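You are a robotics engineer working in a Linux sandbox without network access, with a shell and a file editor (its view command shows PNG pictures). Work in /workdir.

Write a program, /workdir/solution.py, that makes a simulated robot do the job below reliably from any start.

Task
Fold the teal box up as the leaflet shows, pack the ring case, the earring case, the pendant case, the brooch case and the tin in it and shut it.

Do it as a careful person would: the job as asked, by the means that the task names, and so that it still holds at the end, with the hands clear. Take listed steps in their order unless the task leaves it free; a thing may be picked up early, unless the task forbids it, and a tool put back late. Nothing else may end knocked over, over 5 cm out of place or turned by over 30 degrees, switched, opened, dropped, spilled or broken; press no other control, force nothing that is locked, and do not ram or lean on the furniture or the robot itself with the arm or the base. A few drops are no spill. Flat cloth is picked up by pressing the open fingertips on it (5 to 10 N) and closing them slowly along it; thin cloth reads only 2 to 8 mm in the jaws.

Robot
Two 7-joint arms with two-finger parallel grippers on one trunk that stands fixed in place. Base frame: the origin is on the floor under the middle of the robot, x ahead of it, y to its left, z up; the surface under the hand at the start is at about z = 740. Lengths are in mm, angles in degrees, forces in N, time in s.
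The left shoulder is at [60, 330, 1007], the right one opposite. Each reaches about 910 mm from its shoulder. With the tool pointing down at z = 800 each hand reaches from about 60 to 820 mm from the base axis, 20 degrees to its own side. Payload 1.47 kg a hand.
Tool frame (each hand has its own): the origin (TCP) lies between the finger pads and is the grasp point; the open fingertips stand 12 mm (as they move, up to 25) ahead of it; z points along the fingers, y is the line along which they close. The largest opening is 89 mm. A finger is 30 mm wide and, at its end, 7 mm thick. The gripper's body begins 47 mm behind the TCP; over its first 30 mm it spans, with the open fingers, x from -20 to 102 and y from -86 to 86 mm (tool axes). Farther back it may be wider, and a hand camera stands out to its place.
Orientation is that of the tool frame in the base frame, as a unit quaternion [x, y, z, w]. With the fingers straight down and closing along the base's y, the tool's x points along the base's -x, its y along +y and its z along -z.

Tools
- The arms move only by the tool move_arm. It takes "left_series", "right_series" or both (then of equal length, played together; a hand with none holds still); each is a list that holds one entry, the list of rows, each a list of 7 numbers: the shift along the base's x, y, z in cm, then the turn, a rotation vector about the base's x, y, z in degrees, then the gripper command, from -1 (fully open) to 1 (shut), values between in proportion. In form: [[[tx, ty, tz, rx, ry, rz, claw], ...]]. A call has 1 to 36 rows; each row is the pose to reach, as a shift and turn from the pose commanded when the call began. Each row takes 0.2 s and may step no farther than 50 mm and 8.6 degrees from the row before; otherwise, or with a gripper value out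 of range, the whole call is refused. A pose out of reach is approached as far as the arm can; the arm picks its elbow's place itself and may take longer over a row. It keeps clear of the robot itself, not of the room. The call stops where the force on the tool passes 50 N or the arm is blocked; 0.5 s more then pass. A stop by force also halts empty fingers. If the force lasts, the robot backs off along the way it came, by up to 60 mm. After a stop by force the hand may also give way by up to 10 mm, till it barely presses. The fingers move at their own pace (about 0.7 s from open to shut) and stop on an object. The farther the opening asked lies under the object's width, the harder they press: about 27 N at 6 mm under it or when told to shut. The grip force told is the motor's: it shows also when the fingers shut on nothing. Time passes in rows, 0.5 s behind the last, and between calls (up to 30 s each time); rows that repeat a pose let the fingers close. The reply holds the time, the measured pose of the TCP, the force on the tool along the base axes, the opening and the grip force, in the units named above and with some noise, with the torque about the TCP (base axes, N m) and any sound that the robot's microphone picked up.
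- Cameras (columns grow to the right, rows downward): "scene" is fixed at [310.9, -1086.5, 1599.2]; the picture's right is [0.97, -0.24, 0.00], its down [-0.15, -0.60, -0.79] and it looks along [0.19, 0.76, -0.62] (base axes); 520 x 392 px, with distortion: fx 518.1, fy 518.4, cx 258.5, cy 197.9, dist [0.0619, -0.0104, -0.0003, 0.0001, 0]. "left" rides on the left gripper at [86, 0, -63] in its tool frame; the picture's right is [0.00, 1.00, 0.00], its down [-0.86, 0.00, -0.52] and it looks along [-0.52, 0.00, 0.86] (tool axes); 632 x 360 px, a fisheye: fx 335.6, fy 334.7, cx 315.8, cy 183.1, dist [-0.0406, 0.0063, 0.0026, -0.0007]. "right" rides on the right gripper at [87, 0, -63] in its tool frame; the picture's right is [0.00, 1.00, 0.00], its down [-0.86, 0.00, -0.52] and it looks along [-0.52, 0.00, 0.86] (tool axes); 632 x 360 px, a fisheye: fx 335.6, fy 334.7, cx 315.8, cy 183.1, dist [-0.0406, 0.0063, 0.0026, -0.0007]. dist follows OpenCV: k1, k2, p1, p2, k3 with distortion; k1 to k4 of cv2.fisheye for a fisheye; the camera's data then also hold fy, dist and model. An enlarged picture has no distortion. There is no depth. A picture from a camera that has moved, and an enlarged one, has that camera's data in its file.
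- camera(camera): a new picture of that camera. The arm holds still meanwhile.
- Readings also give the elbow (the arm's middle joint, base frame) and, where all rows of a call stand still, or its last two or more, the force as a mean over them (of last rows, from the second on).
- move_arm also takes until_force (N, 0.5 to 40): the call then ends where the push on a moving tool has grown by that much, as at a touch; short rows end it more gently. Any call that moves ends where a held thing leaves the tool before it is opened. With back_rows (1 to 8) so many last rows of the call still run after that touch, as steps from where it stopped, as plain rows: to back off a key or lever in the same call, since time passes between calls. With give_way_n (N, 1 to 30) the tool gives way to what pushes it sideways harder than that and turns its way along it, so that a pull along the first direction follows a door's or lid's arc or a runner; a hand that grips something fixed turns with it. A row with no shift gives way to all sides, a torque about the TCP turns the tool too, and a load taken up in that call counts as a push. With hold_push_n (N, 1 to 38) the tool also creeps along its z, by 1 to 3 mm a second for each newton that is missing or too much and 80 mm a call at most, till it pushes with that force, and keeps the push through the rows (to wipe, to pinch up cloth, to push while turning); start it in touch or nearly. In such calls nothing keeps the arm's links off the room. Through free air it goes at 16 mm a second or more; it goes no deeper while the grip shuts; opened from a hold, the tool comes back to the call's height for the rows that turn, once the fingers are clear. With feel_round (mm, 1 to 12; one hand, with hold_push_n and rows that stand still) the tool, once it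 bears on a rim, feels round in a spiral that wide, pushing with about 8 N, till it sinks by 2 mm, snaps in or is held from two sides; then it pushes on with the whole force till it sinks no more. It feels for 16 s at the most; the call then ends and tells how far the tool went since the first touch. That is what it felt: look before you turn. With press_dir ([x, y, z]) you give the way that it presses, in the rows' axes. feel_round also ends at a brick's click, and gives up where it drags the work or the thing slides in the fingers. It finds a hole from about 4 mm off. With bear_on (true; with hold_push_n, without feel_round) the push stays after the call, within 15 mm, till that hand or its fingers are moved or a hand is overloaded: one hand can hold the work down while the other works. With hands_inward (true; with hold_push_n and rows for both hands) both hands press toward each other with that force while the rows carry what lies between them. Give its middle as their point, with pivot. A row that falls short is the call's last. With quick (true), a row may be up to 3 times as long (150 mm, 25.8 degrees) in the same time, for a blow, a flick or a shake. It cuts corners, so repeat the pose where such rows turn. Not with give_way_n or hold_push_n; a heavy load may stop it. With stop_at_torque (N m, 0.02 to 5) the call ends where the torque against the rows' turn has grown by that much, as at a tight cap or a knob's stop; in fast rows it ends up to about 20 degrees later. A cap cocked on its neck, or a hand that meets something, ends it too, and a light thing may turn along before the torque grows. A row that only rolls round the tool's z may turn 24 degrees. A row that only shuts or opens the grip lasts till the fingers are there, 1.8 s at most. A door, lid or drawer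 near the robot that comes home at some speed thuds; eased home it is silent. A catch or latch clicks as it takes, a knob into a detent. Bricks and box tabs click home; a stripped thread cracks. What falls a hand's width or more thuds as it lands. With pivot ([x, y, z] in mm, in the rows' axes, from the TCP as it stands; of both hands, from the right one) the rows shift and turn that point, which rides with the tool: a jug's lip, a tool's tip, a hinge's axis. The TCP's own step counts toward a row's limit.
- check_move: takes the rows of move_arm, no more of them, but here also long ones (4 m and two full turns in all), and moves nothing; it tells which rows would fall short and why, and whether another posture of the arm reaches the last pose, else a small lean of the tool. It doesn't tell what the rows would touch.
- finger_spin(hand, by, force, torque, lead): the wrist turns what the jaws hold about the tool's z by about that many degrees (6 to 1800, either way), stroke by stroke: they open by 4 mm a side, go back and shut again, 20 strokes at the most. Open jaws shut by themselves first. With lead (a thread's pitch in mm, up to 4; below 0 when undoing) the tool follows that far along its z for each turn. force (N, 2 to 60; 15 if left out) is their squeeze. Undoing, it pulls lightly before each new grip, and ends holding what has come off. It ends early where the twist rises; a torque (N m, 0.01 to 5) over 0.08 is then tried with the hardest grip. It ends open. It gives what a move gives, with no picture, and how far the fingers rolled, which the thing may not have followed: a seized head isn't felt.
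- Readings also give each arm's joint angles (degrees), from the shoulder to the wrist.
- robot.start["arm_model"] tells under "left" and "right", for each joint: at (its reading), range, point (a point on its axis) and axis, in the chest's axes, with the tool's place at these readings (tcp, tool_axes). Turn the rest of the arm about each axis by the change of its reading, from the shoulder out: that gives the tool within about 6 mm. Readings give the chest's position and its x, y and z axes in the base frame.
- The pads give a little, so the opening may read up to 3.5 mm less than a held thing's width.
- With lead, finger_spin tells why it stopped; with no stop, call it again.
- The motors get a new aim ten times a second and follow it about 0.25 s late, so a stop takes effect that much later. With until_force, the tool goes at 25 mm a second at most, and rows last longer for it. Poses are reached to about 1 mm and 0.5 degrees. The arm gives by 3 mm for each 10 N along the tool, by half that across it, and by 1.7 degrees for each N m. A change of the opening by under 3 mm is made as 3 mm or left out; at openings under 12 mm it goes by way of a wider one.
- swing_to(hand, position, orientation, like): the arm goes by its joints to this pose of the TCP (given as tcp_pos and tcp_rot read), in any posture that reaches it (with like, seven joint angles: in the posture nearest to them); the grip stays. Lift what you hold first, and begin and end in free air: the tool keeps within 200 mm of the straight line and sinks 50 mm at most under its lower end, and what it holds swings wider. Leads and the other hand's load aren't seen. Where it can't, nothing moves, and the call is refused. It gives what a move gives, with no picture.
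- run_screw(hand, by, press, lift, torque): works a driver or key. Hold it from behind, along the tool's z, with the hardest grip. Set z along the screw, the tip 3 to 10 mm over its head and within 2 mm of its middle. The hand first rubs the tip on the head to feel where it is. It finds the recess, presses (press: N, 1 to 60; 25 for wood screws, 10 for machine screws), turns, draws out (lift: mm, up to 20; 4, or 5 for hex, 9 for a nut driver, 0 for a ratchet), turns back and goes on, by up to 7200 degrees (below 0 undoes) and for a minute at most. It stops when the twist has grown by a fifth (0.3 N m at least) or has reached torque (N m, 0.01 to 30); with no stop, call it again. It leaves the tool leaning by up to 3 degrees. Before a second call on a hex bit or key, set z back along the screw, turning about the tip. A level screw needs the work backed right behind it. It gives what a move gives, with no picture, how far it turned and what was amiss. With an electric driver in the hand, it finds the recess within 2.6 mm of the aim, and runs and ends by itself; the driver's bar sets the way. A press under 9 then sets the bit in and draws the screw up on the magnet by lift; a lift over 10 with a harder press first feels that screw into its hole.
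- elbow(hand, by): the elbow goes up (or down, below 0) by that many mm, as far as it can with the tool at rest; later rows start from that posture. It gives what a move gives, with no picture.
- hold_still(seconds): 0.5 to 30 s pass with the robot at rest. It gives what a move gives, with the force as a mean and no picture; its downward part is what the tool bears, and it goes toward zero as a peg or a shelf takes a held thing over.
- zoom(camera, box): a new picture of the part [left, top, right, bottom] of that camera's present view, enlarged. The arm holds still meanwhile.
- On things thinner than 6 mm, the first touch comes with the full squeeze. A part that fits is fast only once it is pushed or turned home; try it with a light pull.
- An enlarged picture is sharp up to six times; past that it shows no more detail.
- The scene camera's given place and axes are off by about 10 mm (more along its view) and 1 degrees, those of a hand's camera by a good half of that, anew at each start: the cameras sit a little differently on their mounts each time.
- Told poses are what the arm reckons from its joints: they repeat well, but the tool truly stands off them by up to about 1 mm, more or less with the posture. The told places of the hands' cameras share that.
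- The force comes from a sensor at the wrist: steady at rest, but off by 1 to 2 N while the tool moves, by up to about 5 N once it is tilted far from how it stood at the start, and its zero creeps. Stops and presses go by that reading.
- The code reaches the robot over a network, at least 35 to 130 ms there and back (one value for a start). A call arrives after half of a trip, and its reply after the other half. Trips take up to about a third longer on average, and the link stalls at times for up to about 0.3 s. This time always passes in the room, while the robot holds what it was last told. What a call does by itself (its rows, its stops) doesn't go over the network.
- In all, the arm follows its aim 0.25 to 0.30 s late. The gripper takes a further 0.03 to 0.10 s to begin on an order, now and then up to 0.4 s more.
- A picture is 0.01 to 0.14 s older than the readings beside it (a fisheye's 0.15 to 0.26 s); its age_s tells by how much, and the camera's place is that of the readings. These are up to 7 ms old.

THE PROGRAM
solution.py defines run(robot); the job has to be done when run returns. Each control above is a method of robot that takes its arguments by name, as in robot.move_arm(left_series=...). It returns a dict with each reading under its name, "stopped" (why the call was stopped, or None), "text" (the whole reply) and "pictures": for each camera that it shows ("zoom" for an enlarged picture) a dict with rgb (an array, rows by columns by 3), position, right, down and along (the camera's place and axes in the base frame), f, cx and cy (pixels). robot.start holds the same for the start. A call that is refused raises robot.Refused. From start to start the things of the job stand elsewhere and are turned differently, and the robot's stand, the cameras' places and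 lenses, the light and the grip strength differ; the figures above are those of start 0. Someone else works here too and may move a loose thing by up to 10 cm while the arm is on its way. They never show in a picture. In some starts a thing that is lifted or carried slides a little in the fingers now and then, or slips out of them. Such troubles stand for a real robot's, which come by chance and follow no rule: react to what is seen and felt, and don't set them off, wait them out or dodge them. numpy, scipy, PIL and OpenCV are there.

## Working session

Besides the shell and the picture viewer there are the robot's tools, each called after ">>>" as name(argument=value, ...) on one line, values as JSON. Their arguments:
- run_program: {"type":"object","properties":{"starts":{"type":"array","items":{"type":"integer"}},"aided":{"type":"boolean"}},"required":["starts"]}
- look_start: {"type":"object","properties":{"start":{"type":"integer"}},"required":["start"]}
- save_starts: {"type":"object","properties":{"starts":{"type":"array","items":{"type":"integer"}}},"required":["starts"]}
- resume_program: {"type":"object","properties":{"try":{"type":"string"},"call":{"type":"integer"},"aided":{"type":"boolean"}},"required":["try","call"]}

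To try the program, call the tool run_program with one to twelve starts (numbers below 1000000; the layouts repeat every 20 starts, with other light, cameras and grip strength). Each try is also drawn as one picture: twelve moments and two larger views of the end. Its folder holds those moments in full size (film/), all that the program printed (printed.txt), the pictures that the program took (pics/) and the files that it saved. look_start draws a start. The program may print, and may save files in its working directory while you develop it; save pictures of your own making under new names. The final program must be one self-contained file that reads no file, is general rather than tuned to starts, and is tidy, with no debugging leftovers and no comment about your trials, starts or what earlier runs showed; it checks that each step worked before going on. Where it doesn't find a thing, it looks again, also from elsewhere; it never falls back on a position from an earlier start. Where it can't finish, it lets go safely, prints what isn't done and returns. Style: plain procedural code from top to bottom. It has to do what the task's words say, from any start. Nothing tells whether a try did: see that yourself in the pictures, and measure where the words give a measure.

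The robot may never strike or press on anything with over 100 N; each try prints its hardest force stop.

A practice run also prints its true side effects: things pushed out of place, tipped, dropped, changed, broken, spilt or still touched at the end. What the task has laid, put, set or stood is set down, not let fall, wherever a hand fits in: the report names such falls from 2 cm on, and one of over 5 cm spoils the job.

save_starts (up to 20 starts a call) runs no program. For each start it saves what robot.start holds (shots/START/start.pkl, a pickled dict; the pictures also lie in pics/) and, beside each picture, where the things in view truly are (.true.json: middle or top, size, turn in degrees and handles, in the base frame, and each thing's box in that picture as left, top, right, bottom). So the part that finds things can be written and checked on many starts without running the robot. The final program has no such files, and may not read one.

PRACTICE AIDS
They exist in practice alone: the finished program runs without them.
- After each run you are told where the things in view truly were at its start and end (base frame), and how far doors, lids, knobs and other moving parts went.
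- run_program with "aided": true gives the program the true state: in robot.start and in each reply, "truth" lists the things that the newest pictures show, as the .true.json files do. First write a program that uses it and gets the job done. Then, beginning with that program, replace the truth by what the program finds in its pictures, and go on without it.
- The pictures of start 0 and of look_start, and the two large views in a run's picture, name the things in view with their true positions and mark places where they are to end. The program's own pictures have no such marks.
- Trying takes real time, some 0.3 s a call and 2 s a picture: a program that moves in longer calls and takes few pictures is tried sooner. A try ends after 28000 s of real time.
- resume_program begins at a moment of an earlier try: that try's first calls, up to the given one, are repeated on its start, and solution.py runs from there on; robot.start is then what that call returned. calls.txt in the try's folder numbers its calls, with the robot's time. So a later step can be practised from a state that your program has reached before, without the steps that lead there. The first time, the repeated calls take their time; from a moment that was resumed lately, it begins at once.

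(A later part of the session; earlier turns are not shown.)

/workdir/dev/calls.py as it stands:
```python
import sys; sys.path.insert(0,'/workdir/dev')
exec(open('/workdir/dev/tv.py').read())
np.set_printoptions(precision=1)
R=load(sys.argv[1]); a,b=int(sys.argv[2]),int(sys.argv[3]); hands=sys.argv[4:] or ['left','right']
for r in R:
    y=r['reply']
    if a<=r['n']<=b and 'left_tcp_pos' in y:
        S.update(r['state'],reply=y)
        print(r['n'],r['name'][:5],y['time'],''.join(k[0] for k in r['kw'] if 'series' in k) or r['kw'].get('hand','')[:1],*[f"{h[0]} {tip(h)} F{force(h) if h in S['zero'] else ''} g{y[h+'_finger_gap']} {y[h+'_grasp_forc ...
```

```bash
cd /workdir; dev/L 057_start34 170 | sed -n '/MARK fold_front_wall/,$p'; dev/L 057_start33 170 | sed -n '/MARK fold_front_wall/,/MARK tuck_ear/p'
```

```text
MARK fold_front_wall  call 231 t 382.2 [15, 14, -8, 108, 2, 58, 68] [32, 41, 5, 97, 17, 31, 118]
  carry 38 14.3 3.7 [-41.9 199.3  36.8]
  carry 60 18.3 4.5 [-39.7 185.1  46.8]
front up [0.6 0.7 2.4]
      T  fw=87 wt=14 iw=50 fs=80 fbe=77 ns=79 nfe=89 nbe=77 (array([-1.7,  0.6]), np.float64(0.2), 0)
roll 40 80 [-39.7  68.   81.6] 58.9 [-0.2 -0.5  3.5]
      T  fw=89 wt=15 iw=60 fs=79 fbe=77 ns=79 nfe=90 nbe=77 (array([-1.7,  0.6]), np.float64(0.2), 0)
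roll 39 68 [-39.6  67.5  69.6] 58.9 [ 1.  -0.7  3.1]
      T  fw=88 wt=15 iw=75 fs=79 fbe=77 ns=79 nfe=89 nbe=77 (array([-1.7,  0.6]), np.float64(0.2), 0)
roll 40 57 [-39.5  67.4  59.6] 58.9 [-0.7 -0.9  5.8]
      T  fw=88 wt=12 iw=89 fs=79 fbe=77 ns=79 nfe=89 nbe=77 (array([-1.7,  0.6]), np.float64(0.2), 0)
roll 43 49 [-39.4  65.5  52.9] 54.1 [-3.3 -2.5 10.4]
      T  fw=90 wt=10 iw=99 fs=80 fbe=77 ns=80 nfe=90 nbe=77 (array([-1.7,  0.6]), np.float64(0.2), 0)
roll 46 41 [-39.6  63.1  47.4] 45.6 [-4.4 -3.6 14.2]
      T  fw=90 wt=13 iw=102 fs=81 fbe=77 ns=81 nfe=90 nbe=77 (array([-1.7,  0.6]), np.float64(0.2), 0)
roll 51 34 [-39.3  63.9  43.4] 41.9 [-8.  -3.9 20.1]
      T  fw=90 wt=14 iw=108 fs=82 fbe=77 ns=82 nfe=90 nbe=77 (array([-1.7,  0.6]), np.float64(0.2), 0)
roll 57 28 [-38.9  66.2  38.2] 37.1 [-7.1 -5.4 22. ]
      T  fw=90 wt=18 iw=113 fs=83 fbe=77 ns=83 nfe=90 nbe=77 (array([-1.7,  0.8]), np.float64(0.1), 0)
roll 64 22 [-38.7  69.2  31.6] 32.0 [-7.8 -5.9 22.5]
      T  fw=90 wt=27 iw=116 ffe=90 fbe=77 ns=85 nfe=90 nbe=77 (array([-1.8,  1.1]), np.float64(0.1), 0)
roll 70 15 [-38.8  72.6  25.7] 25.3 [-8.8 -5.3 24.8]
      T  fw=90 wt=39 iw=117 ffe=90 fbe=77 ns=86 nfe=90 nbe=77 (array([-1.8,  1.1]), np.float64(0.1), 0)
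roll 73 8 [-38.1  78.1  10.7] 12.8 [-0.6 -1.  12. ]
      T  fw=90 wt=54 iw=121 ffe=90 fbe=77 ns=88 nfe=90 nbe=77 (array([-1.8,  1.3]), np.float64(0.2), 0)
sink [-39.1  78.3   8.5] 12.8 [ 1.2 -1.   4.4]
   call 279 t 448.1 stopped in row 3 (left hand): the held thing left the tool;  []
sink [-39.2  79.7   6.2] 13.1 [ 0.7  3.1 -1.1]
sink [-39.2  79.7   6.2] 13.1 [-3.   3.1  3.9]
sink [-39.1  79.7   6.1] 13.1 [0.3 3.6 4.2]
sink [-39.   79.9   4.8] 13.1 [-1.   4.1  6.5]
MARK lock_front  call 286 t 456.7 [59, 33, -45, 120, 36, 41, 165] [33, 41, 4, 97, 17, 30, 118]
   call 288 t 460.9 stopped in row 3 (left hand): the held thing left the tool;  []
   call 293 t 467.3 stopped in row 3 (left hand): the held thing left the tool;  []
   call 298 t 473.7 stopped in row 3 (left hand): the held thing left the tool;  []
press [-36.5  94.3  20.4] 16.0 [-5.3 -5.1  8.8]
      T  fw=90 wt=51 iw=120 ffe=90 fbe=77 ns=88 nfe=90 nbe=77 (array([ 3.2, 19.4]), np.float64(1.5), 0)
   call 305 t 481.5 stopped in row 3 (left hand): the held thing left the tool;  []
press [-33.9  98.6  17.9] 15.7 [-4.9 -9.6 17.5]
      T  fw=90 wt=54 iw=119 fs=88 ffe=90 fbe=77 nfe=90 nbe=77 (array([ 4.6, 22.5]), np.float64(1.9), 0)
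press [-32.8  99.   15.4] 15.7 [-0.  -9.9 26.6]
      T  fw=90 wt=64 iw=110 fs=88 ffe=90 fbe=77 nfe=90 nbe=77 (array([ 4.8, 22.9]), np.float64(1.7), 0)
press [-31.9  99.1  13.6] 16.0 [-1.3 -9.8 37.7]
      T  fw=89 wt=72 iw=102 fs=88 ffe=90 fbe=77 nfe=90 nbe=77 (array([ 4.8, 23.2]), np.float64(1.6), 0)
press [-36.5 103.9  17.1] 15.7 [  1.4 -11.6   7.4]
      T  fw=90 wt=71 iw=103 fs=88 ffe=90 fbe=77 nfe=90 nbe=77 (array([ 2.8, 27.3]), np.float64(1.9), 0)
press [-36.1 104.3  16.3] 16.3 [  1.6 -13.1  16.4]
      T  fw=90 wt=71 iw=103 fs=88 ffe=90 fbe=77 nfe=90 nbe=77 (array([ 2.8, 27.3]), np.float64(1.9), 0)
press [-35.1 104.7  15.2] 16.3 [  5.3 -13.2  23.3]
      T  fw=90 wt=71 iw=103 fs=88 ffe=90 fbe=77 nfe=90 nbe=77 (array([ 2.7, 27.6]), np.float64(1.9), 0)
press [-33.8 104.7  13.3] 16.8 [  7.9 -13.   32.8]
      T  fw=90 wt=71 iw=103 fs=88 ffe=90 fbe=77 nfe=90 nbe=77 (array([ 2.7, 27.6]), np.float64(1.9), 0)
press [-35.8 107.4  16.3] 16.3 [  0.5 -15.1   9.4]
      T  fw=90 wt=70 iw=104 fs=88 ffe=90 fbe=77 nfe=90 nbe=77 (array([ 2.2, 30. ]), np.float64(1.4), 0)
press [-35.8 108.   16.4] 16.8 [  2.4 -16.3  16.1]
      T  fw=90 wt=70 iw=104 fs=88 ffe=90 fbe=77 nfe=90 nbe=77 (array([ 2.2, 30. ]), np.float64(1.4), 0)
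press [-35.3 108.3  15.3] 16.8 [  3.  -15.7  26.2]
      T  fw=90 wt=70 iw=105 fs=88 ffe=90 fbe=77 nfe=90 nbe=77 (array([ 2.2, 30.3]), np.float64(1.3), 0)
press [-34.5 108.5  14.5] 17.3 [ -2.6 -15.9  37.4]
      T  fw=90 wt=70 iw=105 fs=88 ffe=90 fbe=77 nfe=90 nbe=77 (array([ 2.2, 30.3]), np.float64(1.3), 0)
MARK give_up  call 360 t 537.1 [31, 60, -35, 67, 27, 98, 166] [37, 43, 2, 96, 17, 23, 120]
PRINT Stopped: the inner wall's tabs did not click into the floor. Not done: the front wall, the back wall, the wings and the flap, packing, shutting.
MARK end call 363 t 545.5 [31, 52, -37, 64, 24, 108, 167] [39, 32, -1, 95, 15, 35, 124]
MARK fold_front_wall  call 332 t 529.3 [23, 7, -1, 118, 0, 56, 103] [16, 32, 11, 110, 18, 34, 88]
  carry 38 14.7 3.9 [-42.  198.2  36.2]
  carry 60 19.4 3.8 [-41.3 182.6  47.4]
front up [0.2 0.4 2.6]
      T  fw=86 wt=14 iw=50 fs=78 ffe=89 fbe=75 ns=78 nfe=89 nbe=79 (array([-1.9, -0.6]), np.float64(-0.0), 0)
roll 40 80 [-40.2  68.1  82.1] 58.4 [ 0.1 -0.8  3.5]
      T  fw=89 wt=14 iw=59 fs=78 ffe=90 fbe=75 ns=78 nfe=90 nbe=79 (array([-1.8, -0.4]), np.float64(-0.0), 0)
roll 39 68 [-40.3  67.1  69.6] 58.4 [ 0.6 -0.7  3.2]
      T  fw=88 wt=14 iw=76 fs=78 fbe=75 ns=78 nfe=89 nbe=79 (array([-1.8, -0.4]), np.float64(-0.0), 0)
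roll 40 57 [-40.1  66.1  62. ] 58.8 [-1.1 -1.7  7.6]
      T  fw=88 wt=11 iw=87 fs=79 fbe=75 ns=79 nfe=89 nbe=79 (array([-1.8, -0.4]), np.float64(-0.0), 0)
roll 43 49 [-40.1  64.2  55.5] 54.4 [-2.3 -2.9 11. ]
      T  fw=90 wt=8 iw=96 fs=80 fbe=75 ns=80 nfe=90 nbe=79 (array([-1.8, -0.4]), np.float64(-0.0), 0)
roll 46 41 [-40.1  61.2  50.3] 45.2 [-2.7 -3.5 13.8]
      T  fw=90 wt=11 iw=100 fs=80 fbe=75 ns=80 nfe=90 nbe=79 (array([-1.8, -0.4]), np.float64(-0.0), 0)
roll 51 34 [-39.8  62.8  45.6] 40.8 [-4.7 -1.6 19.2]
      T  fw=90 wt=12 iw=108 fs=82 fbe=75 ns=82 nfe=90 nbe=79 (array([-1.8, -0.4]), np.float64(-0.0), 0)
roll 57 28 [-39.4  65.   42.9] 36.4 [-5.5 -0.6 23.7]
      T  fw=90 wt=13 iw=112 fs=82 fbe=75 ns=82 nfe=90 nbe=79 (array([-1.8, -0.4]), np.float64(-0.0), 0)
roll 64 22 [-39.2  67.2  37.8] 32.8 [-6.9 -1.5 26.1]
      T  fw=90 wt=20 iw=115 fs=84 fbe=75 ns=84 nfe=90 nbe=79 (array([-1.8, -0.4]), np.float64(-0.0), 0)
roll 70 15 [-39.5  70.   31. ] 26.8 [-7.8 -0.4 28.8]
      T  fw=90 wt=34 iw=116 fs=86 fbe=75 ns=86 nfe=90 nbe=79 (array([-1.8, -0.2]), np.float64(-0.0), 0)
roll 73 8 [-39.4  74.6  24.5] 17.2 [-9.1  4.1 32.1]
      T  fw=90 wt=49 iw=120 ffe=90 fbe=75 ns=87 nfe=90 nbe=79 (array([-1.7, -0.2]), np.float64(-0.0), 0)
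sink [-42.9  76.5   9.2] 12.8 [ 4.7 -2.1  5.1]
   call 381 t 598.4 stopped in row 3 (left hand): the held thing left the tool;  []
sink [-42.6  77.9   6.5] 13.2 [ 1.1  2.2 -0.4]
sink [-42.7  77.9   6.5] 13.2 [-1.9  3.4  4. ]
sink [-42.6  77.8   6.4] 13.6 [-1.6  4.8  6. ]
sink [-42.6  77.8   5.9] 13.2 [-0.2  4.8  6.5]
sink [-42.4  77.9   3.9] 13.2 [-0.2  5.   6.5]
MARK lock_front  call 389 t 608.1 [26, 24, 5, 121, -4, 34, -133] [17, 32, 10, 111, 18, 31, 88]
   call 391 t 612.9 stopped in row 3 (left hand): the held thing left the tool;  []
press [-39.7  88.6  25. ] 14.4 [-0.  -6.4  2.6]
      T  fw=90 wt=58 iw=121 fs=88 ffe=90 fbe=75 nfe=90 nbe=79 (array([-0.3,  8. ]), np.float64(0.0), 0)
press [-38.8  89.5  18.8] 14.4 [-0.7 -8.3 16.2]
      T  fw=90 wt=62 iw=118 fs=88 ffe=90 fbe=75 nfe=90 nbe=79 (array([0. , 8.4]), np.float64(-0.0), 0)
   call 406 t 628.8  ['heard: click, click']
press [-37.8  89.4  15.3] 14.4 [-0.5 -9.  26.4]
      T  fw=90 wt=80 iw=100 fs=89 ffe=90 fbe=75 nfe=90 nbe=79 (array([0.1, 8.7]), np.float64(-0.1), 0)
home [-37.   88.4  14. ] 13.6 [-0.4 -1.3 30.4]
      T  fw=90 wt=84 iw=96 fs=89 ffe=90 fbe=75 nfe=90 nbe=79 (array([0.1, 8.7]), np.float64(-0.1), 0)
home [-36.5  87.7  12.8] 13.6 [-2.3  1.3 40.4]
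      T  fw=90 wt=88 iw=92 fs=89 ffe=90 fbe=75 nfe=90 nbe=79 (array([0.1, 8.7]), np.float64(-0.1), 0)
home [-37.   88.5  13.5] 13.6 [ 0.7  0.  32.4]
      T  fw=90 wt=88 iw=92 fs=89 ffe=90 fbe=75 nfe=90 nbe=79 (array([0.1, 8.7]), np.float64(-0.1), 0)
MARK tuck_ear right far call 419 t 642.3 [10, 48, 13, 83, 11, 81, -151] [18, 20, 9, 110, 16, 42, 93]
```

```bash
cd /workdir && dev/L 057_start33 150 | sed -n '/MARK fold_side near/,/MARK fold_ears/p'; for s in 32 37 33; do dev/L 057_start$s 130 | sed -n '/MARK pack_things/,/MARK shut/p' | grep -v 'share\|LOC\|slot\|changed\|item ' | cut -c1-110; done
```

```text
MARK fold_side near call 157 t 235.8 [25, 9, -3, 115, 0, 56, 99] [11, 29, 14, 116, 18, 31, 89]
    share 0.9
  LOC 165 [544.5  -7.7  10.9] err [-1.  -0.8 -0.1] fs=83/81 ffe=-7/0 fbe=-7/0
    share 0.7
  LOC 175 [544.6  -7.5  10.9] err [-0.8 -0.7 -0.1] fs=83/82 ffe=-7/0 fbe=-7/0
  carry 38 0.0 -0.0 [-147.2  -34.9   33.3]
  carry 38 0.0 -0.1 [-148.6  -35.2   34. ]
  carry 38 0.1 0.1 [-147.6  -34.6   32.7]
PRINT near side: a panel could not be lifted off the table
    share 0.8
  LOC 224 [544.1  -6.9  11.1] err [ 0.2  0.1 -0.1] ffe=-7/0 fbe=-7/0
MARK fold_side near call 224 t 332.9 [24, 8, -1, 116, 0, 56, 102] [24, 16, -5, 105, 2, 58, 75]
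    share 0.9
  LOC 228 [543.7  -7.9  11. ] err [-0.4 -0.9 -0.2] fs=83/81 ffe=-7/0 fbe=-7/0
    share 0.7
  LOC 238 [543.5  -7.7  11.1] err [-0.3 -0.7 -0.2] fs=83/83 ffe=-7/0 ns=0/2
  carry 38 9.7 4.7 [-153.7  -36.6   31.3]
  carry 60 7.1 3.2 [-142.   -34.6   33.5]
  over 147 140.9 [-6.3  0.7  5.2]
  over 150 143.1 [-7.8 -0.5  6.3]
  over 153 145.2 [-8.1 -0.5  7.2]
  over 156 147.3 [-9.  -0.3  8.7]
    share 0.6
  LOC 274 [544.7  -8.3  12. ] err [-0.3 -1.5 -0.2] fs=83/82 ffe=-7/0 ns=84/79 nfe=-10/0 nbe=-10/0
MARK fold_ears  call 274 t 407.0 [23, 28, 5, 118, 26, 23, 104] [25, 17, -7, 105, 2, 59, 74]
MARK pack_things  call 707 t 1133.6 [6, 16, -6, 106, 2, 58, 59] [34, 34, 5, 90, 13, 43, 39]
MARK pack ring case call 710 t 1139.4 [6, 15, -6, 106, 2, 58, 58] [5, -3, -3, 130, 0, 53, 79]
  grasp ring case left cost 3.1 fingers [   0.   -0. -100.] camera -4.7 46
      err ring case [-0.8  0. ] -0.5 z 756.0 tilt 0 box [ -67.4 -407.4]
  grasp ring case left cost 0.3 fingers [   0.   -0. -100.] camera -3.5 46
  gripped 44.8 [-0.2  0.1  0.3]
  set ring case [-61.8  25.7  22. ] [1.2 0.1 0.1] 44.8 [-0.5 -0.5  3.7]
      err ring case [-2.4  0. ] 0.7 z 759.0 tilt 0 box [-60.1  25.2]
MARK pack earring case call 726 t 1170.2 [28, 22, 18, 99, -8, 60, 40] [5, -4, -3, 130, 0, 53, 79]
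  grasp earring case left cost 1.1 fingers [   0.    0. -100.] camera 9.5 42
      err earring case [-0.8 -0.8] -0.7 z 753.0 tilt 0 box [  77.4 -566.5]
  grasp earring case left cost 0.2 fingers [   0.    0. -100.] camera 12.3 42
  gripped 40.0 [-0.3 -0.   0.4]
  set earring case [ 1.  27.5 15.8] [1.  0.4 0. ] 40.0 [-0.8 -0.5  3.4]
      err earring case [-1.6  0. ] 1.0 z 756.0 tilt 0 box [ 0.9 27.1]
MARK pack pendant case call 742 t 1202.2 [29, 33, 15, 83, -9, 65, 37] [5, -4, -3, 130, 0, 53, 79]
  grasp pendant case left cost 0.5 fingers [   0.   -0. -100.] camera -3.5 70
      err pendant case [-1.6 -0.4] -0.4 z 753.0 tilt 0 box [-168.  -379.2]
  grasp pendant case left cost 0.2 fingers [   0.   -0. -100.] camera -3.4 70
  gripped 68.0 [-0.1  0.3  2. ]
  set pendant case [ 39.2 -38.5  16.2] [ 0.1 -0.5  0.8] 68.0 [-1.5 -0.9  3.9]
      err pendant case [ 0.2 -1.4] 0.1 z 756.0 tilt 0 box [ 39.1 -37.9]
MARK pack brooch case call 758 t 1234.5 [11, 36, 29, 83, -18, 66, -55] [5, -3, -3, 130, 0, 53, 79]
  grasp brooch case right cost 3.0 fingers [   0.   -0. -100.] camera -26.5 50
      err brooch case [1.  0.4] -0.7 z 754.0 tilt 0 box [-66.2 222. ]
  grasp brooch case right cost 2.4 fingers [   0.   -0. -100.] camera -47.7 50
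  grasp brooch case right cost 2.4 fingers [   0.   -0. -100.] camera -47.7 50
      err brooch case [1.  0.4] -0.7 z 754.0 tilt 0 box [-66.2 222. ]
  grasp brooch case right cost 1.5 fingers [   0.   -0. -100.] camera -47.7 50
  gripped 48.1 [-0.2  0.2  0.4]
  set brooch case [-47.6 -37.7  17.7] [ 0.3 -0.3  0. ] 48.1 [-0.1  0.6  2.4]
      err brooch case [-2.4 -8.9] -3.3 z 757.0 tilt 0 box [-47.8 -37.4]
MARK pack tin call 780 t 1276.0 [3, 14, -3, 108, 1, 58, 60] [14, 20, 26, 104, -10, 58, -37]
  grasp tin right cost 2.4 fingers [   0.    0. -100.] camera 66.3 47
      err tin [-0.8  1.6] -25.7 z 752.0 tilt 0 box [ 44.1 297.5]
  grasp tin right cost 1.7 fingers [   0.    0. -100.] camera 66.3 47
  gripped 46.7 [0.1 0.3 0.3]
  set tin [63.4 28.7 14. ] [0.4 0.2 0.1] 46.7 [-0.3  0.3  2.6]
      err tin [-0.6  1. ] 34.6 z 755.0 tilt 0 box [62.6 29.8]
MARK shut  call 798 t 1312.5 [3, 14, -3, 108, 1, 58, 60] [5, -4, -3, 130, 0, 53, 79]
MARK pack_things  call 597 t 958.6 [7, -4, -8, 130, -1, 53, 73] [34, 31, 8, 94, 14, 45, 26]
MARK pack ring case call 600 t 962.8 [7, -4, -8, 130, -1, 53, 73] [4, 9, -1, 115, 0, 56, 65]
  grasp ring case left cost 2.3 fingers [   0.    0. -100.] camera 32.3 46
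      err ring case [-1.2 -1. ] -0.7 z 756.0 tilt 0 box [ 166.5 -420.4]
  grasp ring case left cost 0.6 fingers [   0.    0. -100.] camera 32.3 46
  gripped 45.2 [ 0. -0. -0.]
  set ring case [-63.1  26.2  22.2] [-0.1 -0.2  0.3] 45.2 [ 0.1 -0.2  3. ]
      err ring case [-2.3  1. ] 0.2 z 759.0 tilt 0 box [-60.9  26.9]
MARK pack earring case call 616 t 995.0 [33, 22, 12, 99, -5, 60, 53] [4, 9, -1, 115, 0, 56, 65]
  grasp earring case left cost 4.4 fingers [   0.    0. -100.] camera 82.5 42
      err earring case [ 0.  -0.6] 0.2 z 753.0 tilt 0 box [ -55.8 -457.4]
  grasp earring case left cost 1.9 fingers [   0.    0. -100.] camera 85.2 42
  gripped 41.1 [-0.1  0.2  0.3]
  set earring case [ 0.4 28.3 15.5] [ 0.4 -0.2 -0.4] 41.1 [-0.5  0.4  1.7]
      err earring case [-1.   0.6] 0.7 z 756.0 tilt 0 box [ 1.1 27.8]
MARK pack pendant case call 632 t 1026.8 [16, 34, 30, 85, -18, 65, 55] [4, 9, -1, 115, 0, 56, 65]
  grasp pendant case left cost 156.0 fingers [ 65.5  13.8 -74.3] camera 11.9 70
      err pendant case [-1.8 -0.4] 0.1 z 753.0 tilt 0 box [ 307.4 -323.5]
  grasp pendant case left cost 85.4 fingers [ 65.2  15.2 -74.3] camera 13.1 70
  gripped 68.9 [-0.1  0.1  0.3]
  set pendant case [ 166.1 -392.    15.6] [0.1 0.1 0.8] 68.9 [-1.2  0.5  5.2]
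      err pendant case [-2.4 -1. ] -0.1 z 753.0 tilt 0 box [ 164.9 -392.1]
  grasp pendant case left cost 2.2 fingers [   0.    0. -100.] camera 12.9 70
      err pendant case [-1.6 -1. ] -0.1 z 753.0 tilt 0 box [ 164.9 -392.1]
  grasp pendant case left cost 0.2 fingers [   0.    0. -100.] camera 12.9 70
      err pendant case [1.6 7.6] 1.1 z 753.0 tilt 0 box [ 175.5 -340.7]
  grasp pendant case left cost 0.3 fingers [   0.    0. -100.] camera 13.1 70
      err pendant case [-1. -1.] -0.1 z 753.0 tilt 0 box [ 175.5 -340.7]
  grasp pendant case left cost 0.4 fingers [   0.    0. -100.] camera 11.9 70
  gripped 68.9 [-0.  -0.1  0.4]
  set pendant case [ 39.4 -38.8  16.1] [ 0.4 -0.1  0.4] 68.9 [-0.9 -0.4  2.4]
      err pendant case [0.4 0.4] 1.2 z 756.0 tilt 0 box [ 39.4 -37.7]
MARK pack brooch case call 671 t 1097.0 [14, 28, 21, 92, -11, 62, -45] [4, 9, -1, 115, 0, 56, 65]
  grasp brooch case right cost 2.0 fingers [   0.   -0. -100.] camera -48.5 50
      err brooch case [-1.2 -0.4] 0.0 z 754.0 tilt 0 box [-139.7  246.5]
  grasp brooch case right cost 1.4 fingers [   0.   -0. -100.] camera -49.0 50
  gripped 49.1 [-0.3  0.1  0.1]
   call 685 t 1130.2 stopped in row 18 (right hand): the force on the tool change []
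  set brooch case [-47.7 -38.7  18.1] [0.2 0.7 0.2] 49.1 [-1.4  0.8  3.9]
      err brooch case [-1.  -5.4] 0.3 z 757.0 tilt 0 box [-47.  -39.1]
MARK pack tin call 689 t 1134.9 [-1, -4, -1, 131, 0, 53, 74] [13, 18, 28, 106, -10, 58, -51]
  grasp tin right cost 2.9 fingers [  -0.    0. -100.] camera 99.1 47
      err tin [-1.   0.6] -44.7 z 752.0 tilt 0 box [ -9.4 403.7]
  grasp tin right cost 2.8 fingers [  -0.    0. -100.] camera 96.3 47
  gripped 46.4 [-0.5  0.2  0.4]
   call 701 t 1160.3 stopped in row 18 (right hand): the force on the tool change []
  set tin [63.  28.4 13.8] [-0.1  0.6 -0.1] 46.4 [-0.2 -0.1  1.4]
      err tin [-1.6  0.5] -44.0 z 755.0 tilt 0 box [63.8 29.7]
MARK shut  call 707 t 1170.8 [-1, -4, -1, 131, 0, 53, 74] [4, 9, -2, 115, 0, 56, 65]
MARK pack_things  call 698 t 1091.4 [39, 35, 2, 88, 14, 43, 43] [3, 17, -5, 104, 2, 59, 54]
MARK pack ring case call 701 t 1095.6 [-2, -8, 6, 135, 1, 53, 84] [3, 17, -5, 105, 2, 59, 54]
  grasp ring case left cost 2.5 fingers [   0.    0. -100.] camera 90.0 46
      err ring case [-1.  -1.4] -0.9 z 756.0 tilt 0 box [215.2 364.4]
  grasp ring case left cost 2.0 fingers [   0.    0. -100.] camera 89.1 46
  gripped 45.2 [-0.2  0.   0.4]
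  set ring case [-62.6  25.8  21.7] [ 0.5 -0.2 -0.2] 45.2 [-0.9  0.1  3.4]
      err ring case [-1.6  1. ] 0.0 z 759.0 tilt 0 box [-61.5  25.4]
MARK pack earring case call 717 t 1125.8 [19, 9, 18, 117, -3, 55, 51] [3, 17, -5, 104, 2, 59, 54]
  grasp earring case left cost 3.7 fingers [   0.   -0. -100.] camera -43.8 42
      err earring case [-0.6  1. ] 0.0 z 753.0 tilt 0 box [168.4 225.9]
  grasp earring case left cost 1.0 fingers [   0.   -0. -100.] camera -44.0 42
  gripped 41.2 [-0.1 -0.   0.2]
  set earring case [ 0.7 27.3 15.9] [ 0.8 -0.5  0. ] 41.2 [-0.5  0.3  3.4]
      err earring case [-2.1  0.3] 0.0 z 756.0 tilt 0 box [ 2.  27.3]
MARK pack pendant case call 733 t 1155.0 [27, 17, 4, 107, -2, 57, 44] [3, 17, -5, 104, 2, 59, 54]
  grasp pendant case left cost 3.5 fingers [   0.    0. -100.] camera 56.0 70
      err pendant case [-0.8 -0.6] -0.0 z 753.0 tilt 0 box [ 21.8 221.4]
  grasp pendant case left cost 1.7 fingers [   0.    0. -100.] camera 56.0 70
  gripped 68.8 [-0.1  0.1  0.4]
  set pendant case [ 39.4 -39.2  16. ] [ 0.5 -0.1  0.4] 68.8 [-0.9  1.1  3.7]
      err pendant case [-0.6  0.4] 1.2 z 756.0 tilt 0 box [ 39.6 -40.2]
MARK pack brooch case call 749 t 1185.5 [20, 32, 17, 86, -10, 64, -39] [3, 17, -5, 104, 2, 59, 54]
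  grasp brooch case right cost 31.8 fingers [ 22.9  -7.9 -97. ] camera -19.0 50
      err brooch case [-1.4 -0.2] -0.2 z 754.0 tilt 0 box [ 175.7 -353.1]
  grasp brooch case right cost 30.3 fingers [ 22.8  -8.  -97. ] camera -19.2 50
  gripped 49.2 [-0.1 -0.1  1.1]
  set brooch case [  40.9 -420.    16. ] [0.6 0.2 1.2] 49.2 [-0.6  0.5  4.1]
      err brooch case [-0.4 -0.4] -0.2 z 754.0 tilt 0 box [  40.  -419.5]
  grasp brooch case right cost 1.1 fingers [   0.   -0. -100.] camera -19.2 50
      err brooch case [-1.  -0.4] -0.2 z 754.0 tilt 0 box [  40.  -419.5]
  grasp brooch case right cost 0.4 fingers [   0.   -0. -100.] camera -19.2 50
  gripped 49.2 [-0.1  0.   0.3]
   call 775 t 1239.7 stopped in row 18 (right hand): the force on the tool change []
  set brooch case [-47.7 -38.2  18. ] [ 0.4 -0.1  0.1] 49.2 [-1.1 -0.9  3.1]
      err brooch case [-1.3 -1.3] -1.1 z 757.0 tilt 0 box [-47.5 -36.9]
MARK pack tin call 779 t 1244.6 [2, -7, 2, 134, 0, 53, 84] [4, 17, 34, 109, -11, 57, -59]
  grasp tin right cost 2.9 fingers [  -0.    0. -100.] camera 98.2 47
      err tin [0. 0.] -20.9 z 752.0 tilt 0 box [-133.2 -393.9]
  grasp tin right cost 3.0 fingers [  -0.    0. -100.] camera 102.1 47
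  gripped 46.8 [-0.2  0.2  0.1]
   call 791 t 1271.8 stopped in row 18 (right hand): the force on the tool change []
  set tin [63.1 28.6 14.1] [ 0.2 -0.4  0.2] 46.8 [-1.  -0.5  2.7]
      err tin [-2.3 -1. ] -21.2 z 755.0 tilt 0 box [63.6 29.5]
MARK shut  call 797 t 1280.8 [2, -7, 2, 134, 0, 53, 84] [4, 16, -6, 105, 2, 59, 54]
```

```bash
cd /workdir && python3 dev/calls.py 057_start34 276 312 | cut -c1-175; python3 dev/calls.py 057_start33 380 407 | cut -c1-175
```

```text
276 move_ 445.3 l l [-38.1  78.1  10.7] F[-0.6 -1.  12. ] g12.8 4.0 r [ -1.3 -37.7   7.7] F[ 1.3 -3.9 26.4] g0.0 22.1 
278 move_ 446.6 l l [-39.1  78.3   8.5] F[ 1.2 -1.   4.4] g12.8 2.6 r [ -1.3 -37.7   7.7] F[ 1.1 -4.  26.5] g0.0 22.1 
279 move_ 448.1 l l [-39.8  78.1   6.2] F[ 0.6 -0.4  4.4] g12.8 2.7 r [ -2.  -38.3   7.8] F[ 1.1 -4.  26.5] g0.0 22.2 stopped in row 3 (left hand): the held thing left the too
280 move_ 449.3 r l [-39.5  78.7   6.1] F[ 0.1  1.  -0.5] g12.8 3.4 r [  0.  -35.6   8. ] F[-1.9 -2.5  6.2] g0.0 22.3 
281 move_ 450.6 r l [-39.3  79.5   6.2] F[ 0.5  2.8 -1. ] g13.1 3.6 r [  1.4 -33.7   7.5] F[-4.9 -8.4 18.5] g0.0 22.2 
282 move_ 451.8 r l [-39.2  79.6   6.2] F[ 0.8  3.  -1.2] g13.1 3.7 r [  1.5 -33.5   7.5] F[ -4.5 -10.2  25.2] g0.0 22.2 
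283 move_ 453.0 r l [-39.2  79.7   6.2] F[ 0.7  3.1 -1.1] g13.1 3.8 r [  1.5 -33.4   7.6] F[-2.2 -8.7 27.1] g0.0 22.2 
284 move_ 454.3 l l [-39.2  79.7   6.2] F[-3.   3.1  3.9] g13.1 4.0 r [  1.6 -33.3   7.6] F[-1.7 -8.2 26.8] g0.0 22.2 
285 move_ 455.5 l l [-39.1  79.7   6.1] F[0.3 3.6 4.2] g13.1 4.1 r [  1.6 -33.3   7.6] F[-1.8 -8.2 26.9] g0.0 22.3 
286 move_ 456.7 l l [-39.   79.9   4.8] F[-1.   4.1  6.5] g13.1 4.7 r [  1.6 -33.3   7.6] F[-1.6 -8.1 26.8] g0.0 21.6 
287 move_ 459.4 l l [-40.1  79.6  29.1] F[ 1.   3.6 -3.6] g16.8 3.8 r [  1.1 -31.9   7.7] F[-0.3 -4.8 25.5] g0.0 21.4 
288 move_ 460.9 l l [-39.3  82.   27.2] F[-1.4 -3.   1.9] g16.0 1.7 r [  0.6 -31.7   8.3] F[ 0.  -4.3 25.2] g0.0 22.9 stopped in row 3 (left hand): the held thing left the too
289 move_ 462.1 r l [-38.6  83.3  27.1] F[0.5 0.2 2. ] g16.0 1.9 r [  1.9 -30.6   8.1] F[-1.6 -1.9  5.8] g0.0 21.8 
290 move_ 463.3 r l [-38.9  84.2  26.9] F[1.2 2.7 0.8] g16.3 2.7 r [  4.2 -27.5   7.8] F[-5.8 -8.9 19.6] g0.0 21.9 
291 move_ 464.6 r l [-38.9  84.2  26.9] F[1.1 2.8 0.8] g16.3 3.0 r [  4.2 -27.3   7.8] F[-2.7 -7.8 23.5] g0.0 21.7 
292 move_ 465.8 r l [-38.9  84.3  26.9] F[1.3 2.9 0.7] g16.8 2.5 r [  4.2 -27.3   7.8] F[-3.3 -9.6 27.5] g0.0 22.8 
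293 move_ 467.3 l l [-38.7  87.   23.4] F[-0.5 -2.8  1.9] g16.0 1.5 r [  4.  -27.1   8.4] F[-2.7 -8.7 27.1] g0.0 22.3 stopped in row 3 (left hand): the held thing left the too
294 move_ 468.5 r l [-38.2  87.4  23.4] F[-0.6 -0.7  0. ] g16.0 0.9 r [  4.3 -26.8   8.2] F[0.2 0.5 4.8] g0.0 22.0 
295 move_ 469.8 r l [-38.1  89.3  23.9] F[0.5 2.8 0.2] g16.3 2.6 r [  6.6 -23.3   7.9] F[-4.7 -7.7 19. ] g0.0 22.6 
296 move_ 471.0 r l [-38.   89.4  23.9] F[0.6 2.9 0.2] g16.8 2.8 r [  6.6 -23.2   7.8] F[-3.2 -8.  23.8] g0.0 22.3 
297 move_ 472.2 r l [-38.   89.5  23.9] F[0.8 3.  0.2] g16.8 3.2 r [  6.7 -23.1   7.8] F[-3.  -9.5 27.6] g0.0 21.8 
298 move_ 473.7 l l [-38.   91.7  21.5] F[-0.3 -2.7  2.8] g16.0 2.0 r [  6.3 -23.3   8.3] F[-2.5 -8.8 27.2] g0.0 22.4 stopped in row 3 (left hand): the held thing left the too
299 move_ 475.0 r l [-37.8  91.8  21.5] F[0.1 0.8 0.5] g16.0 1.7 r [  6.9 -23.    8.2] F[-0.8 -1.3  6.3] g0.0 21.5 
300 move_ 476.2 r l [-37.3  92.8  21.5] F[0.8 2.5 0. ] g16.3 2.7 r [  8.1 -20.8   7.7] F[-5.2 -8.  18.8] g0.0 21.5 
301 move_ 477.4 r l [-37.3  92.8  21.5] F[ 1.   2.6 -0.1] g16.3 2.7 r [  8.1 -20.7   7.7] F[-4.8 -9.6 24.8] g0.0 21.5 
302 move_ 478.7 r l [-37.3  92.9  21.5] F[ 0.8  2.7 -0. ] g16.3 2.9 r [  8.1 -20.6   7.8] F[-0.4 -7.2 25.2] g0.0 21.9 
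303 move_ 479.9 l l [-36.5  94.3  20.4] F[-5.3 -5.1  8.8] g16.0 1.4 r [  8.3 -20.2   7.8] F[ 0.6 -5.9 24.1] g0.0 21.6 
305 move_ 481.5 l l [-36.   95.3  20. ] F[ 1.9 -8.5 11.2] g16.0 2.1 r [  8.2 -19.6   8.4] F[ 0.9 -4.7 23.7] g0.0 21.9 stopped in row 3 (left hand): the held thing left the too
306 move_ 482.8 r l [-35.2  96.3  20.4] F[0.6 0.8 1.5] g16.0 1.8 r [  9.3 -18.2   8.2] F[-2.4 -2.8  8.1] g0.0 22.3 
307 move_ 484.0 r l [-35.4  96.6  20.4] F[1.3 2.5 1.4] g16.0 1.7 r [ 11.2 -15.4   8. ] F[-5.2 -8.7 19.3] g0.0 22.2 
308 move_ 485.2 r l [-35.4  96.6  20.4] F[1.2 2.7 1.8] g16.0 1.7 r [ 11.2 -15.3   8.1] F[-3.1 -8.  23.6] g0.0 21.7 
309 move_ 486.5 r l [-35.4  96.6  20.4] F[1.2 2.8 1.8] g16.3 1.8 r [ 11.2 -15.2   8.1] F[-1.5 -7.8 26.3] g0.0 22.2 
310 move_ 487.7 l l [-34.4  97.5  18.7] F[-5.5 -5.7 11.6] g15.7 1.6 r [ 11.3 -14.9   8.1] F[-0.7 -6.7 25.4] g0.0 22.4 
311 move_ 488.9 l l [-34.1  98.1  18.4] F[ 2.5 -7.9 11.6] g15.7 1.3 r [ 11.3 -14.6   8.1] F[-0.7 -6.3 25.4] g0.0 22.0 
312 move_ 490.2 l l [-33.9  98.6  17.9] F[-4.9 -9.6 17.5] g15.7 1.1 r [ 11.3 -14.6   8.1] F[-0.1 -5.6 24.8] g0.0 22.2 
380 move_ 596.9 l l [-42.9  76.5   9.2] F[ 4.7 -2.1  5.1] g12.8 3.8 r [ -1.1 -39.9   6.8] F[ 0.5 -3.9 28.8] g0.0 22.0 
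381 move_ 598.4 l l [-43.9  76.8   6.4] F[-0.8 -1.5  4.2] g12.8 3.1 r [ -1.8 -39.8   7.1] F[ 0.7 -3.8 28.6] g0.0 22.1 stopped in row 3 (left hand): the held thing left the too
382 move_ 599.6 r l [-43.3  76.9   6.4] F[-0.3  0.7  0.2] g12.8 3.4 r [  0.1 -38.8   7.3] F[-1.5 -1.5  4.2] g0.0 21.8 
383 move_ 600.8 r l [-42.7  77.9   6.5] F[ 1.2  1.9 -0.5] g13.2 3.7 r [  1.9 -37.2   6.4] F[-7.1 -6.4 20.5] g0.0 21.9 
384 move_ 602.0 r l [-42.6  77.8   6.5] F[ 1.2  2.1 -0.4] g13.2 3.5 r [  1.9 -37.1   6.4] F[-3.9 -6.8 24.6] g0.0 22.0 
385 move_ 603.2 r l [-42.6  77.9   6.5] F[ 1.1  2.2 -0.4] g13.2 3.4 r [  1.9 -37.    6.3] F[-0.8 -6.9 27.4] g0.0 21.8 
386 move_ 604.5 l l [-42.7  77.9   6.5] F[-1.9  3.4  4. ] g13.2 3.8 r [  1.9 -37.    6.5] F[-0.4 -6.9 27.1] g0.0 21.7 
387 move_ 605.7 l l [-42.6  77.8   6.4] F[-1.6  4.8  6. ] g13.6 4.6 r [  1.9 -37.    6.5] F[-0.4 -6.8 27.1] g0.0 22.3 
388 move_ 606.9 l l [-42.6  77.8   5.9] F[-0.2  4.8  6.5] g13.2 4.4 r [  1.9 -37.    6.4] F[-0.4 -6.9 27.1] g0.0 21.7 
389 move_ 608.1 l l [-42.4  77.9   3.9] F[-0.2  5.   6.5] g13.2 4.3 r [  1.9 -37.    6.5] F[-0.4 -6.8 27.1] g0.0 21.8 
390 move_ 611.4 l l [-39.4  77.6  30.7] F[-1.  -2.4  0.2] g14.8 3.7 r [  2.  -36.3   6.8] F[-0.5 -6.  27.1] g0.0 22.0 
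391 move_ 612.9 l l [-39.6  81.1  27.8] F[-0.4 -4.5  3.1] g14.4 2.4 r [  1.2 -36.    7. ] F[-0.3 -5.9 27. ] g0.0 22.2 stopped in row 3 (left hand): the held thing left the too
392 move_ 614.1 r l [-39.1  80.9  27.8] F[-0.3  1.1  0.2] g14.4 2.4 r [  2.2 -35.9   6.9] F[-2.5 -1.4  6.3] g0.0 22.0 
393 move_ 615.3 r l [-38.9  81.   27.9] F[ 0.9  1.9 -0.3] g14.8 2.9 r [  3.7 -35.    6.6] F[-7.2 -5.7 20.7] g0.0 22.4 
394 move_ 616.5 r l [-38.9  81.1  27.9] F[ 1.   1.9 -0.4] g14.8 3.4 r [  3.8 -34.9   6.5] F[-4.8 -7.7 25. ] g0.0 22.1 
395 move_ 617.7 r l [-38.9  81.2  27.9] F[ 0.9  2.  -0.4] g14.8 3.3 r [  3.8 -34.8   6.6] F[-1.8 -6.6 27.1] g0.0 22.1 
396 move_ 618.9 l l [-39.4  83.9  26.7] F[ 0.1 -3.9  2.7] g14.0 1.9 r [  3.8 -34.6   6.6] F[-1.3 -6.2 27.1] g0.0 21.9 
397 move_ 620.1 l l [-39.2  86.   25.9] F[-0.4 -6.   3.6] g14.4 2.7 r [  3.8 -34.5   6.6] F[-1.2 -6.2 27. ] g0.0 21.8 
398 move_ 621.4 l l [-39.7  88.6  25. ] F[-0.  -6.4  2.6] g14.4 3.4 r [  3.1 -33.3   6.5] F[-1.8 -5.5 27.2] g0.0 22.1 
400 move_ 622.7 l l [-39.8  89.   21.1] F[-0.5 -7.7  5.6] g14.4 3.6 r [  3.1 -33.    6.6] F[-1.7 -5.1 26.8] g0.0 22.1 
401 move_ 623.9 l l [-39.2  89.1  19.8] F[-1.8 -7.8 11.5] g14.4 3.3 r [  3.1 -32.9   6.6] F[-1.4 -4.9 26.5] g0.0 22.1 
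402 move_ 625.1 l l [-38.9  89.2  19.3] F[-0.7 -9.8 13.8] g14.4 3.7 r [  3.2 -32.8   6.6] F[-1.4 -4.8 26.5] g0.0 22.2 
403 move_ 626.3 l l [-38.8  89.5  18.8] F[-0.7 -8.3 16.2] g14.4 2.7 r [  3.2 -32.8   6.6] F[-1.3 -4.8 26.5] g0.0 22.0 
405 move_ 627.6 l l [-38.2  89.2  17.1] F[-1.8 -8.1 21.6] g14.4 2.6 r [  3.3 -32.7   6.8] F[-1.1 -4.7 26.3] g0.0 22.6 
406 move_ 628.8 l l [-38.   89.4  15.8] F[-1.2 -9.5 23.1] g14.4 3.2 r [  3.2 -32.6   6.8] F[-1.1 -4.6 26.2] g0.0 22.5 
407 move_ 630.0 l l [-38.   89.4  15.6] F[ 0.3 -9.7 24.4] g14.4 2.8 r [  3.2 -32.5   6.8] F[-1.1 -4.5 26.3] g0.0 22.0 
```

```bash
cd /workdir && for r in 054_start4 056_start21 057_start32 057_start37; do dev/L $r 130 | sed -n '/^roll 70/,/MARK tuck_ear/p' | sed 's/ffe=90//;s/nfe=90//;s/.be=..//g;s/array//;s/np.float64//' | cut -c1-90; done
```

```text
roll 70 15 [-39.1  71.2  28.9] 25.9 [-8.5 -1.7 27.8]
      T  fw=90 wt=37 iw=116   ns=86   (([-1.2,  1.2]), (0.7), 0)
roll 73 8 [-37.6  75.9  18.5] 15.5 [-7.5  1.8 28.7]
      T  fw=90 wt=51 iw=120   ns=87   (([-0.9,  1.2]), (0.7), 0)
sink [-42.7  77.4   8.1] 12.9 [ 3.2 -1.8  3.4]
sink [-43.2  77.4   6.9] 12.9 [-1.1 -1.8  4.2]
   call 241 t 377.1 stopped in row 3 (left hand): the held thing left the tool;  []
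sink [-43.4  78.6   4.5] 13.7 [ 0.2  2.9 -0.1]
MARK lock_front  call 245 t 381.8 [34, 15, 0, 135, 0, 30, -145] [27, 20, 7, 131, 31, 20, 9
press [-39.3  85.7  25.1] 15.2 [-0.2 -7.7  3.3]
      T  fw=90 wt=59 iw=120 fs=88     (([-0.9,  4.2]), (-0.1), 0)
press [-37.8  87.   19.2] 15.2 [-1.3 -9.3 17.2]
      T  fw=90 wt=62 iw=118 fs=88     (([-0.6,  5.3]), (-0.3), 0)
   call 258 t 397.1  ['heard: click, click']
press [-36.7  87.   15.8] 14.8 [-1.3 -8.1 25.8]
      T  fw=90 wt=81 iw=100 fs=89     (([-0.6,  5.5]), (-0.4), 0)
home [-36.3  86.4  14.9] 14.4 [-3.  -1.1 30.2]
      T  fw=90 wt=84 iw=96 fs=89     (([-0.6,  5.5]), (-0.4), 0)
home [-35.2  85.1  12.9] 14.1 [-0.8  0.6 40.9]
      T  fw=90 wt=88 iw=92 fs=89     (([-0.6,  5.5]), (-0.4), 0)
home [-35.8  86.1  13.9] 14.1 [ 1.8 -1.4 32.8]
      T  fw=90 wt=88 iw=92 fs=89     (([-0.6,  5.5]), (-0.4), 0)
MARK tuck_ear right far call 268 t 406.7 [21, 38, 4, 98, 14, 78, -162] [29, 6, 3, 130, 22,
roll 70 15 [-38.9  76.2  16. ] 15.6 [-5.7 -6.3 17.7]
      T  fw=90 wt=52 iw=120 fs=87  ns=87   (([-0.5, -0.6]), (-0.3), 0)
roll 73 8 [-39.4  77.5   8.6] 12.7 [ 0.1 -3.4  2.9]
      T  fw=90 wt=54 iw=121 fs=88  ns=88   (([-0.5, -0.6]), (-0.3), 0)
sink [-39.7  77.9   7.6] 12.3 [ 0.3 -2.9  2.6]
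sink [-39.6  78.4   6. ] 12.3 [-0.8 -3.   2.5]
sink [-39.9  77.7   4.7] 12.3 [ 0.3 -2.4  2.3]
MARK lock_front  call 274 t 438.9 [-93, -15, 115, 148, 29, 28, 158] [58, 26, -7, 125, 34, 
press [-40.5  84.   25.6] 17.7 [ 0.  -8.2  5.3]
      T  fw=90 wt=59 iw=120 fs=88     (([-0.7,  0.2]), (-0.3), 0)
press [-39.4  84.2  19.5] 16.7 [ -2.8 -10.7  16.7]
      T  fw=90 wt=61 iw=118 fs=88     (([-0.8,  0.5]), (-0.4), 0)
   call 286 t 452.5  ['heard: click, click']
press [-38.8  84.   16.6] 16.3 [-1.3 -9.1 25.7]
      T  fw=90 wt=80 iw=100 fs=89     (([-0.8,  0.5]), (-0.4), 0)
home [-38.2  83.2  15. ] 15.6 [-1.2 -0.4 29.3]
      T  fw=90 wt=85 iw=96 fs=89     (([-0.8,  0.5]), (-0.4), 0)
home [-37.3  82.8  13.2] 15.2 [ 1.1  0.1 39.1]
      T  fw=90 wt=89 iw=91 fs=89     (([-0.8,  0.5]), (-0.4), 0)
home [-38.   82.7  14. ] 15.2 [-1.3 -0.7 32.6]
      T  fw=90 wt=89 iw=91 fs=89     (([-0.8,  0.5]), (-0.4), 0)
MARK tuck_ear right far call 297 t 464.3 [-120, -45, 130, 107, 27, 84, 157] [64, 12, -16, 
roll 70 15 [-38.9  73.5  25.4] 22.4 [-8.6 -4.7 24.7]
      T  fw=90 wt=42 iw=117   ns=86   (([-2.6,  1.6]), (-0.4), 0)
roll 73 8 [-38.2  77.9  10.5] 13.2 [ 0.1 -0.9  9.5]
      T  fw=90 wt=54 iw=121   ns=88   (([-2.6,  1.6]), (-0.4), 0)
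sink [-38.9  77.9   8.6] 13.2 [ 1.6 -1.2  4.2]
   call 317 t 516.7 stopped in row 3 (right hand): the held thing left the tool; []
sink [-38.9  79.5   6.8] 13.5 [1.2 3.2 0.1]
sink [-38.8  79.4   6.7] 14.0 [-3.3  3.7  4.7]
sink [-38.8  79.5   6.6] 13.5 [0.7 3.2 4.3]
sink [-38.4  79.8   6.1] 13.5 [-1.   3.6  6.6]
sink [-38.4  79.9   4.4] 13.5 [0.  3.6 6. ]
MARK lock_front  call 325 t 526.8 [32, 29, 2, 118, 27, 21, 110] [74, 37, -51, 119, 42, 44,
press [-38.5  87.7  21.4] 17.3 [-0.4 -8.2  4.8]
      T  fw=90 wt=59 iw=120 fs=88   ns=88   (([-1.6,  5.6]), (-0.5), 0)
press [-37.2  88.2  18.2] 17.3 [ 2.8 -9.6 14.6]
      T  fw=90 wt=62 iw=118 fs=88   ns=88   (([-1.8,  6.4]), (-0.4), 0)
   call 337 t 541.9  ['heard: click, click']
press [-36.2  88.6  14.8] 17.3 [  4.8 -10.5  22.6]
      T  fw=90 wt=81 iw=99 fs=89   ns=89   (([-1.8,  6.8]), (-0.3), 0)
home [-35.7  87.5  13.5] 15.9 [ 4.9 -0.  28.7]
      T  fw=90 wt=87 iw=93 fs=89   ns=89   (([-1.8,  6.8]), (-0.3), 0)
home [-35.   87.7  12.3] 15.9 [ 8.1 -0.6 37.3]
      T  fw=90 wt=90 iw=90 fs=89   ns=89   (([-1.8,  6.8]), (-0.3), 0)
home [-35.4  87.7  12.8] 15.9 [ 0.9 -0.3 32.2]
      T  fw=90 wt=90 iw=90 fs=89   ns=89   (([-1.8,  6.8]), (-0.3), 0)
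MARK tuck_ear left far call 355 t 563.2 [35, 17, -2, 116, 21, 35, 118] [43, 62, -39, 66, 3
roll 70 15 [-38.6  69.7  28.8] 25.7 [-9.3 -6.  26.3]
      T  fw=90 wt=37 iw=116 fs=86  ns=86   (([-0.9, -1.1]), (-0.3), 0)
   call 322 t 521.2 stopped in row 4 (right hand): the held thing left the tool; []
roll 73 8 [-38.7  77.5   9.3] 12.4 [ 0.7 -1.9  0.1]
      T  fw=90 wt=55 iw=121 fs=88  ns=88   (([-1. ,  0.7]), (-0.5), 0)
sink [-38.6  78.    8.3] 12.4 [-0.6 -1.2  2.6]
sink [-39.1  78.    6.3] 12.1 [ 0.3 -2.   2.4]
sink [-39.2  78.2   4.8] 12.1 [-0.3 -2.4  2.5]
MARK lock_front  call 331 t 531.3 [28, 29, 5, 118, 25, 23, 106] [14, 23, 13, 124, -9, 34, 
press [-39.2  84.9  25.1] 16.3 [ 0.3 -7.7  3.1]
      T  fw=90 wt=59 iw=120 fs=88     (([-0.6,  2.8]), (-0.0), 0)
press [-37.5  85.6  18.2] 16.3 [ -0.  -10.3  14.7]
      T  fw=90 wt=62 iw=118 fs=88     (([-0.7,  2.9]), (-0.2), 0)
   call 344 t 546.7  ['heard: click, click']
press [-36.4  85.7  14.2] 16.0 [  3.5 -12.1  23.2]
      T  fw=90 wt=81 iw=100 fs=89     (([-0.8,  3.8]), (-0.0), 0)
home [-35.7  84.6  13.2] 15.1 [-0.1 -1.3 30.3]
      T  fw=90 wt=85 iw=95 fs=89     (([-0.8,  3.8]), (-0.0), 0)
home [-35.   84.5  12. ] 15.1 [-0.9 -0.1 39.5]
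      T  fw=90 wt=89 iw=92 fs=89     (([-0.8,  3.8]), (-0.0), 0)
home [-35.8  84.8  12.9] 15.1 [ 2.8 -1.1 29.6]
      T  fw=90 wt=89 iw=91 fs=89     (([-0.8,  3.8]), (-0.0), 0)
MARK tuck_ear left far call 358 t 561.8 [30, 16, 2, 116, 20, 37, 113] [11, 53, 16, 74, -2,
```

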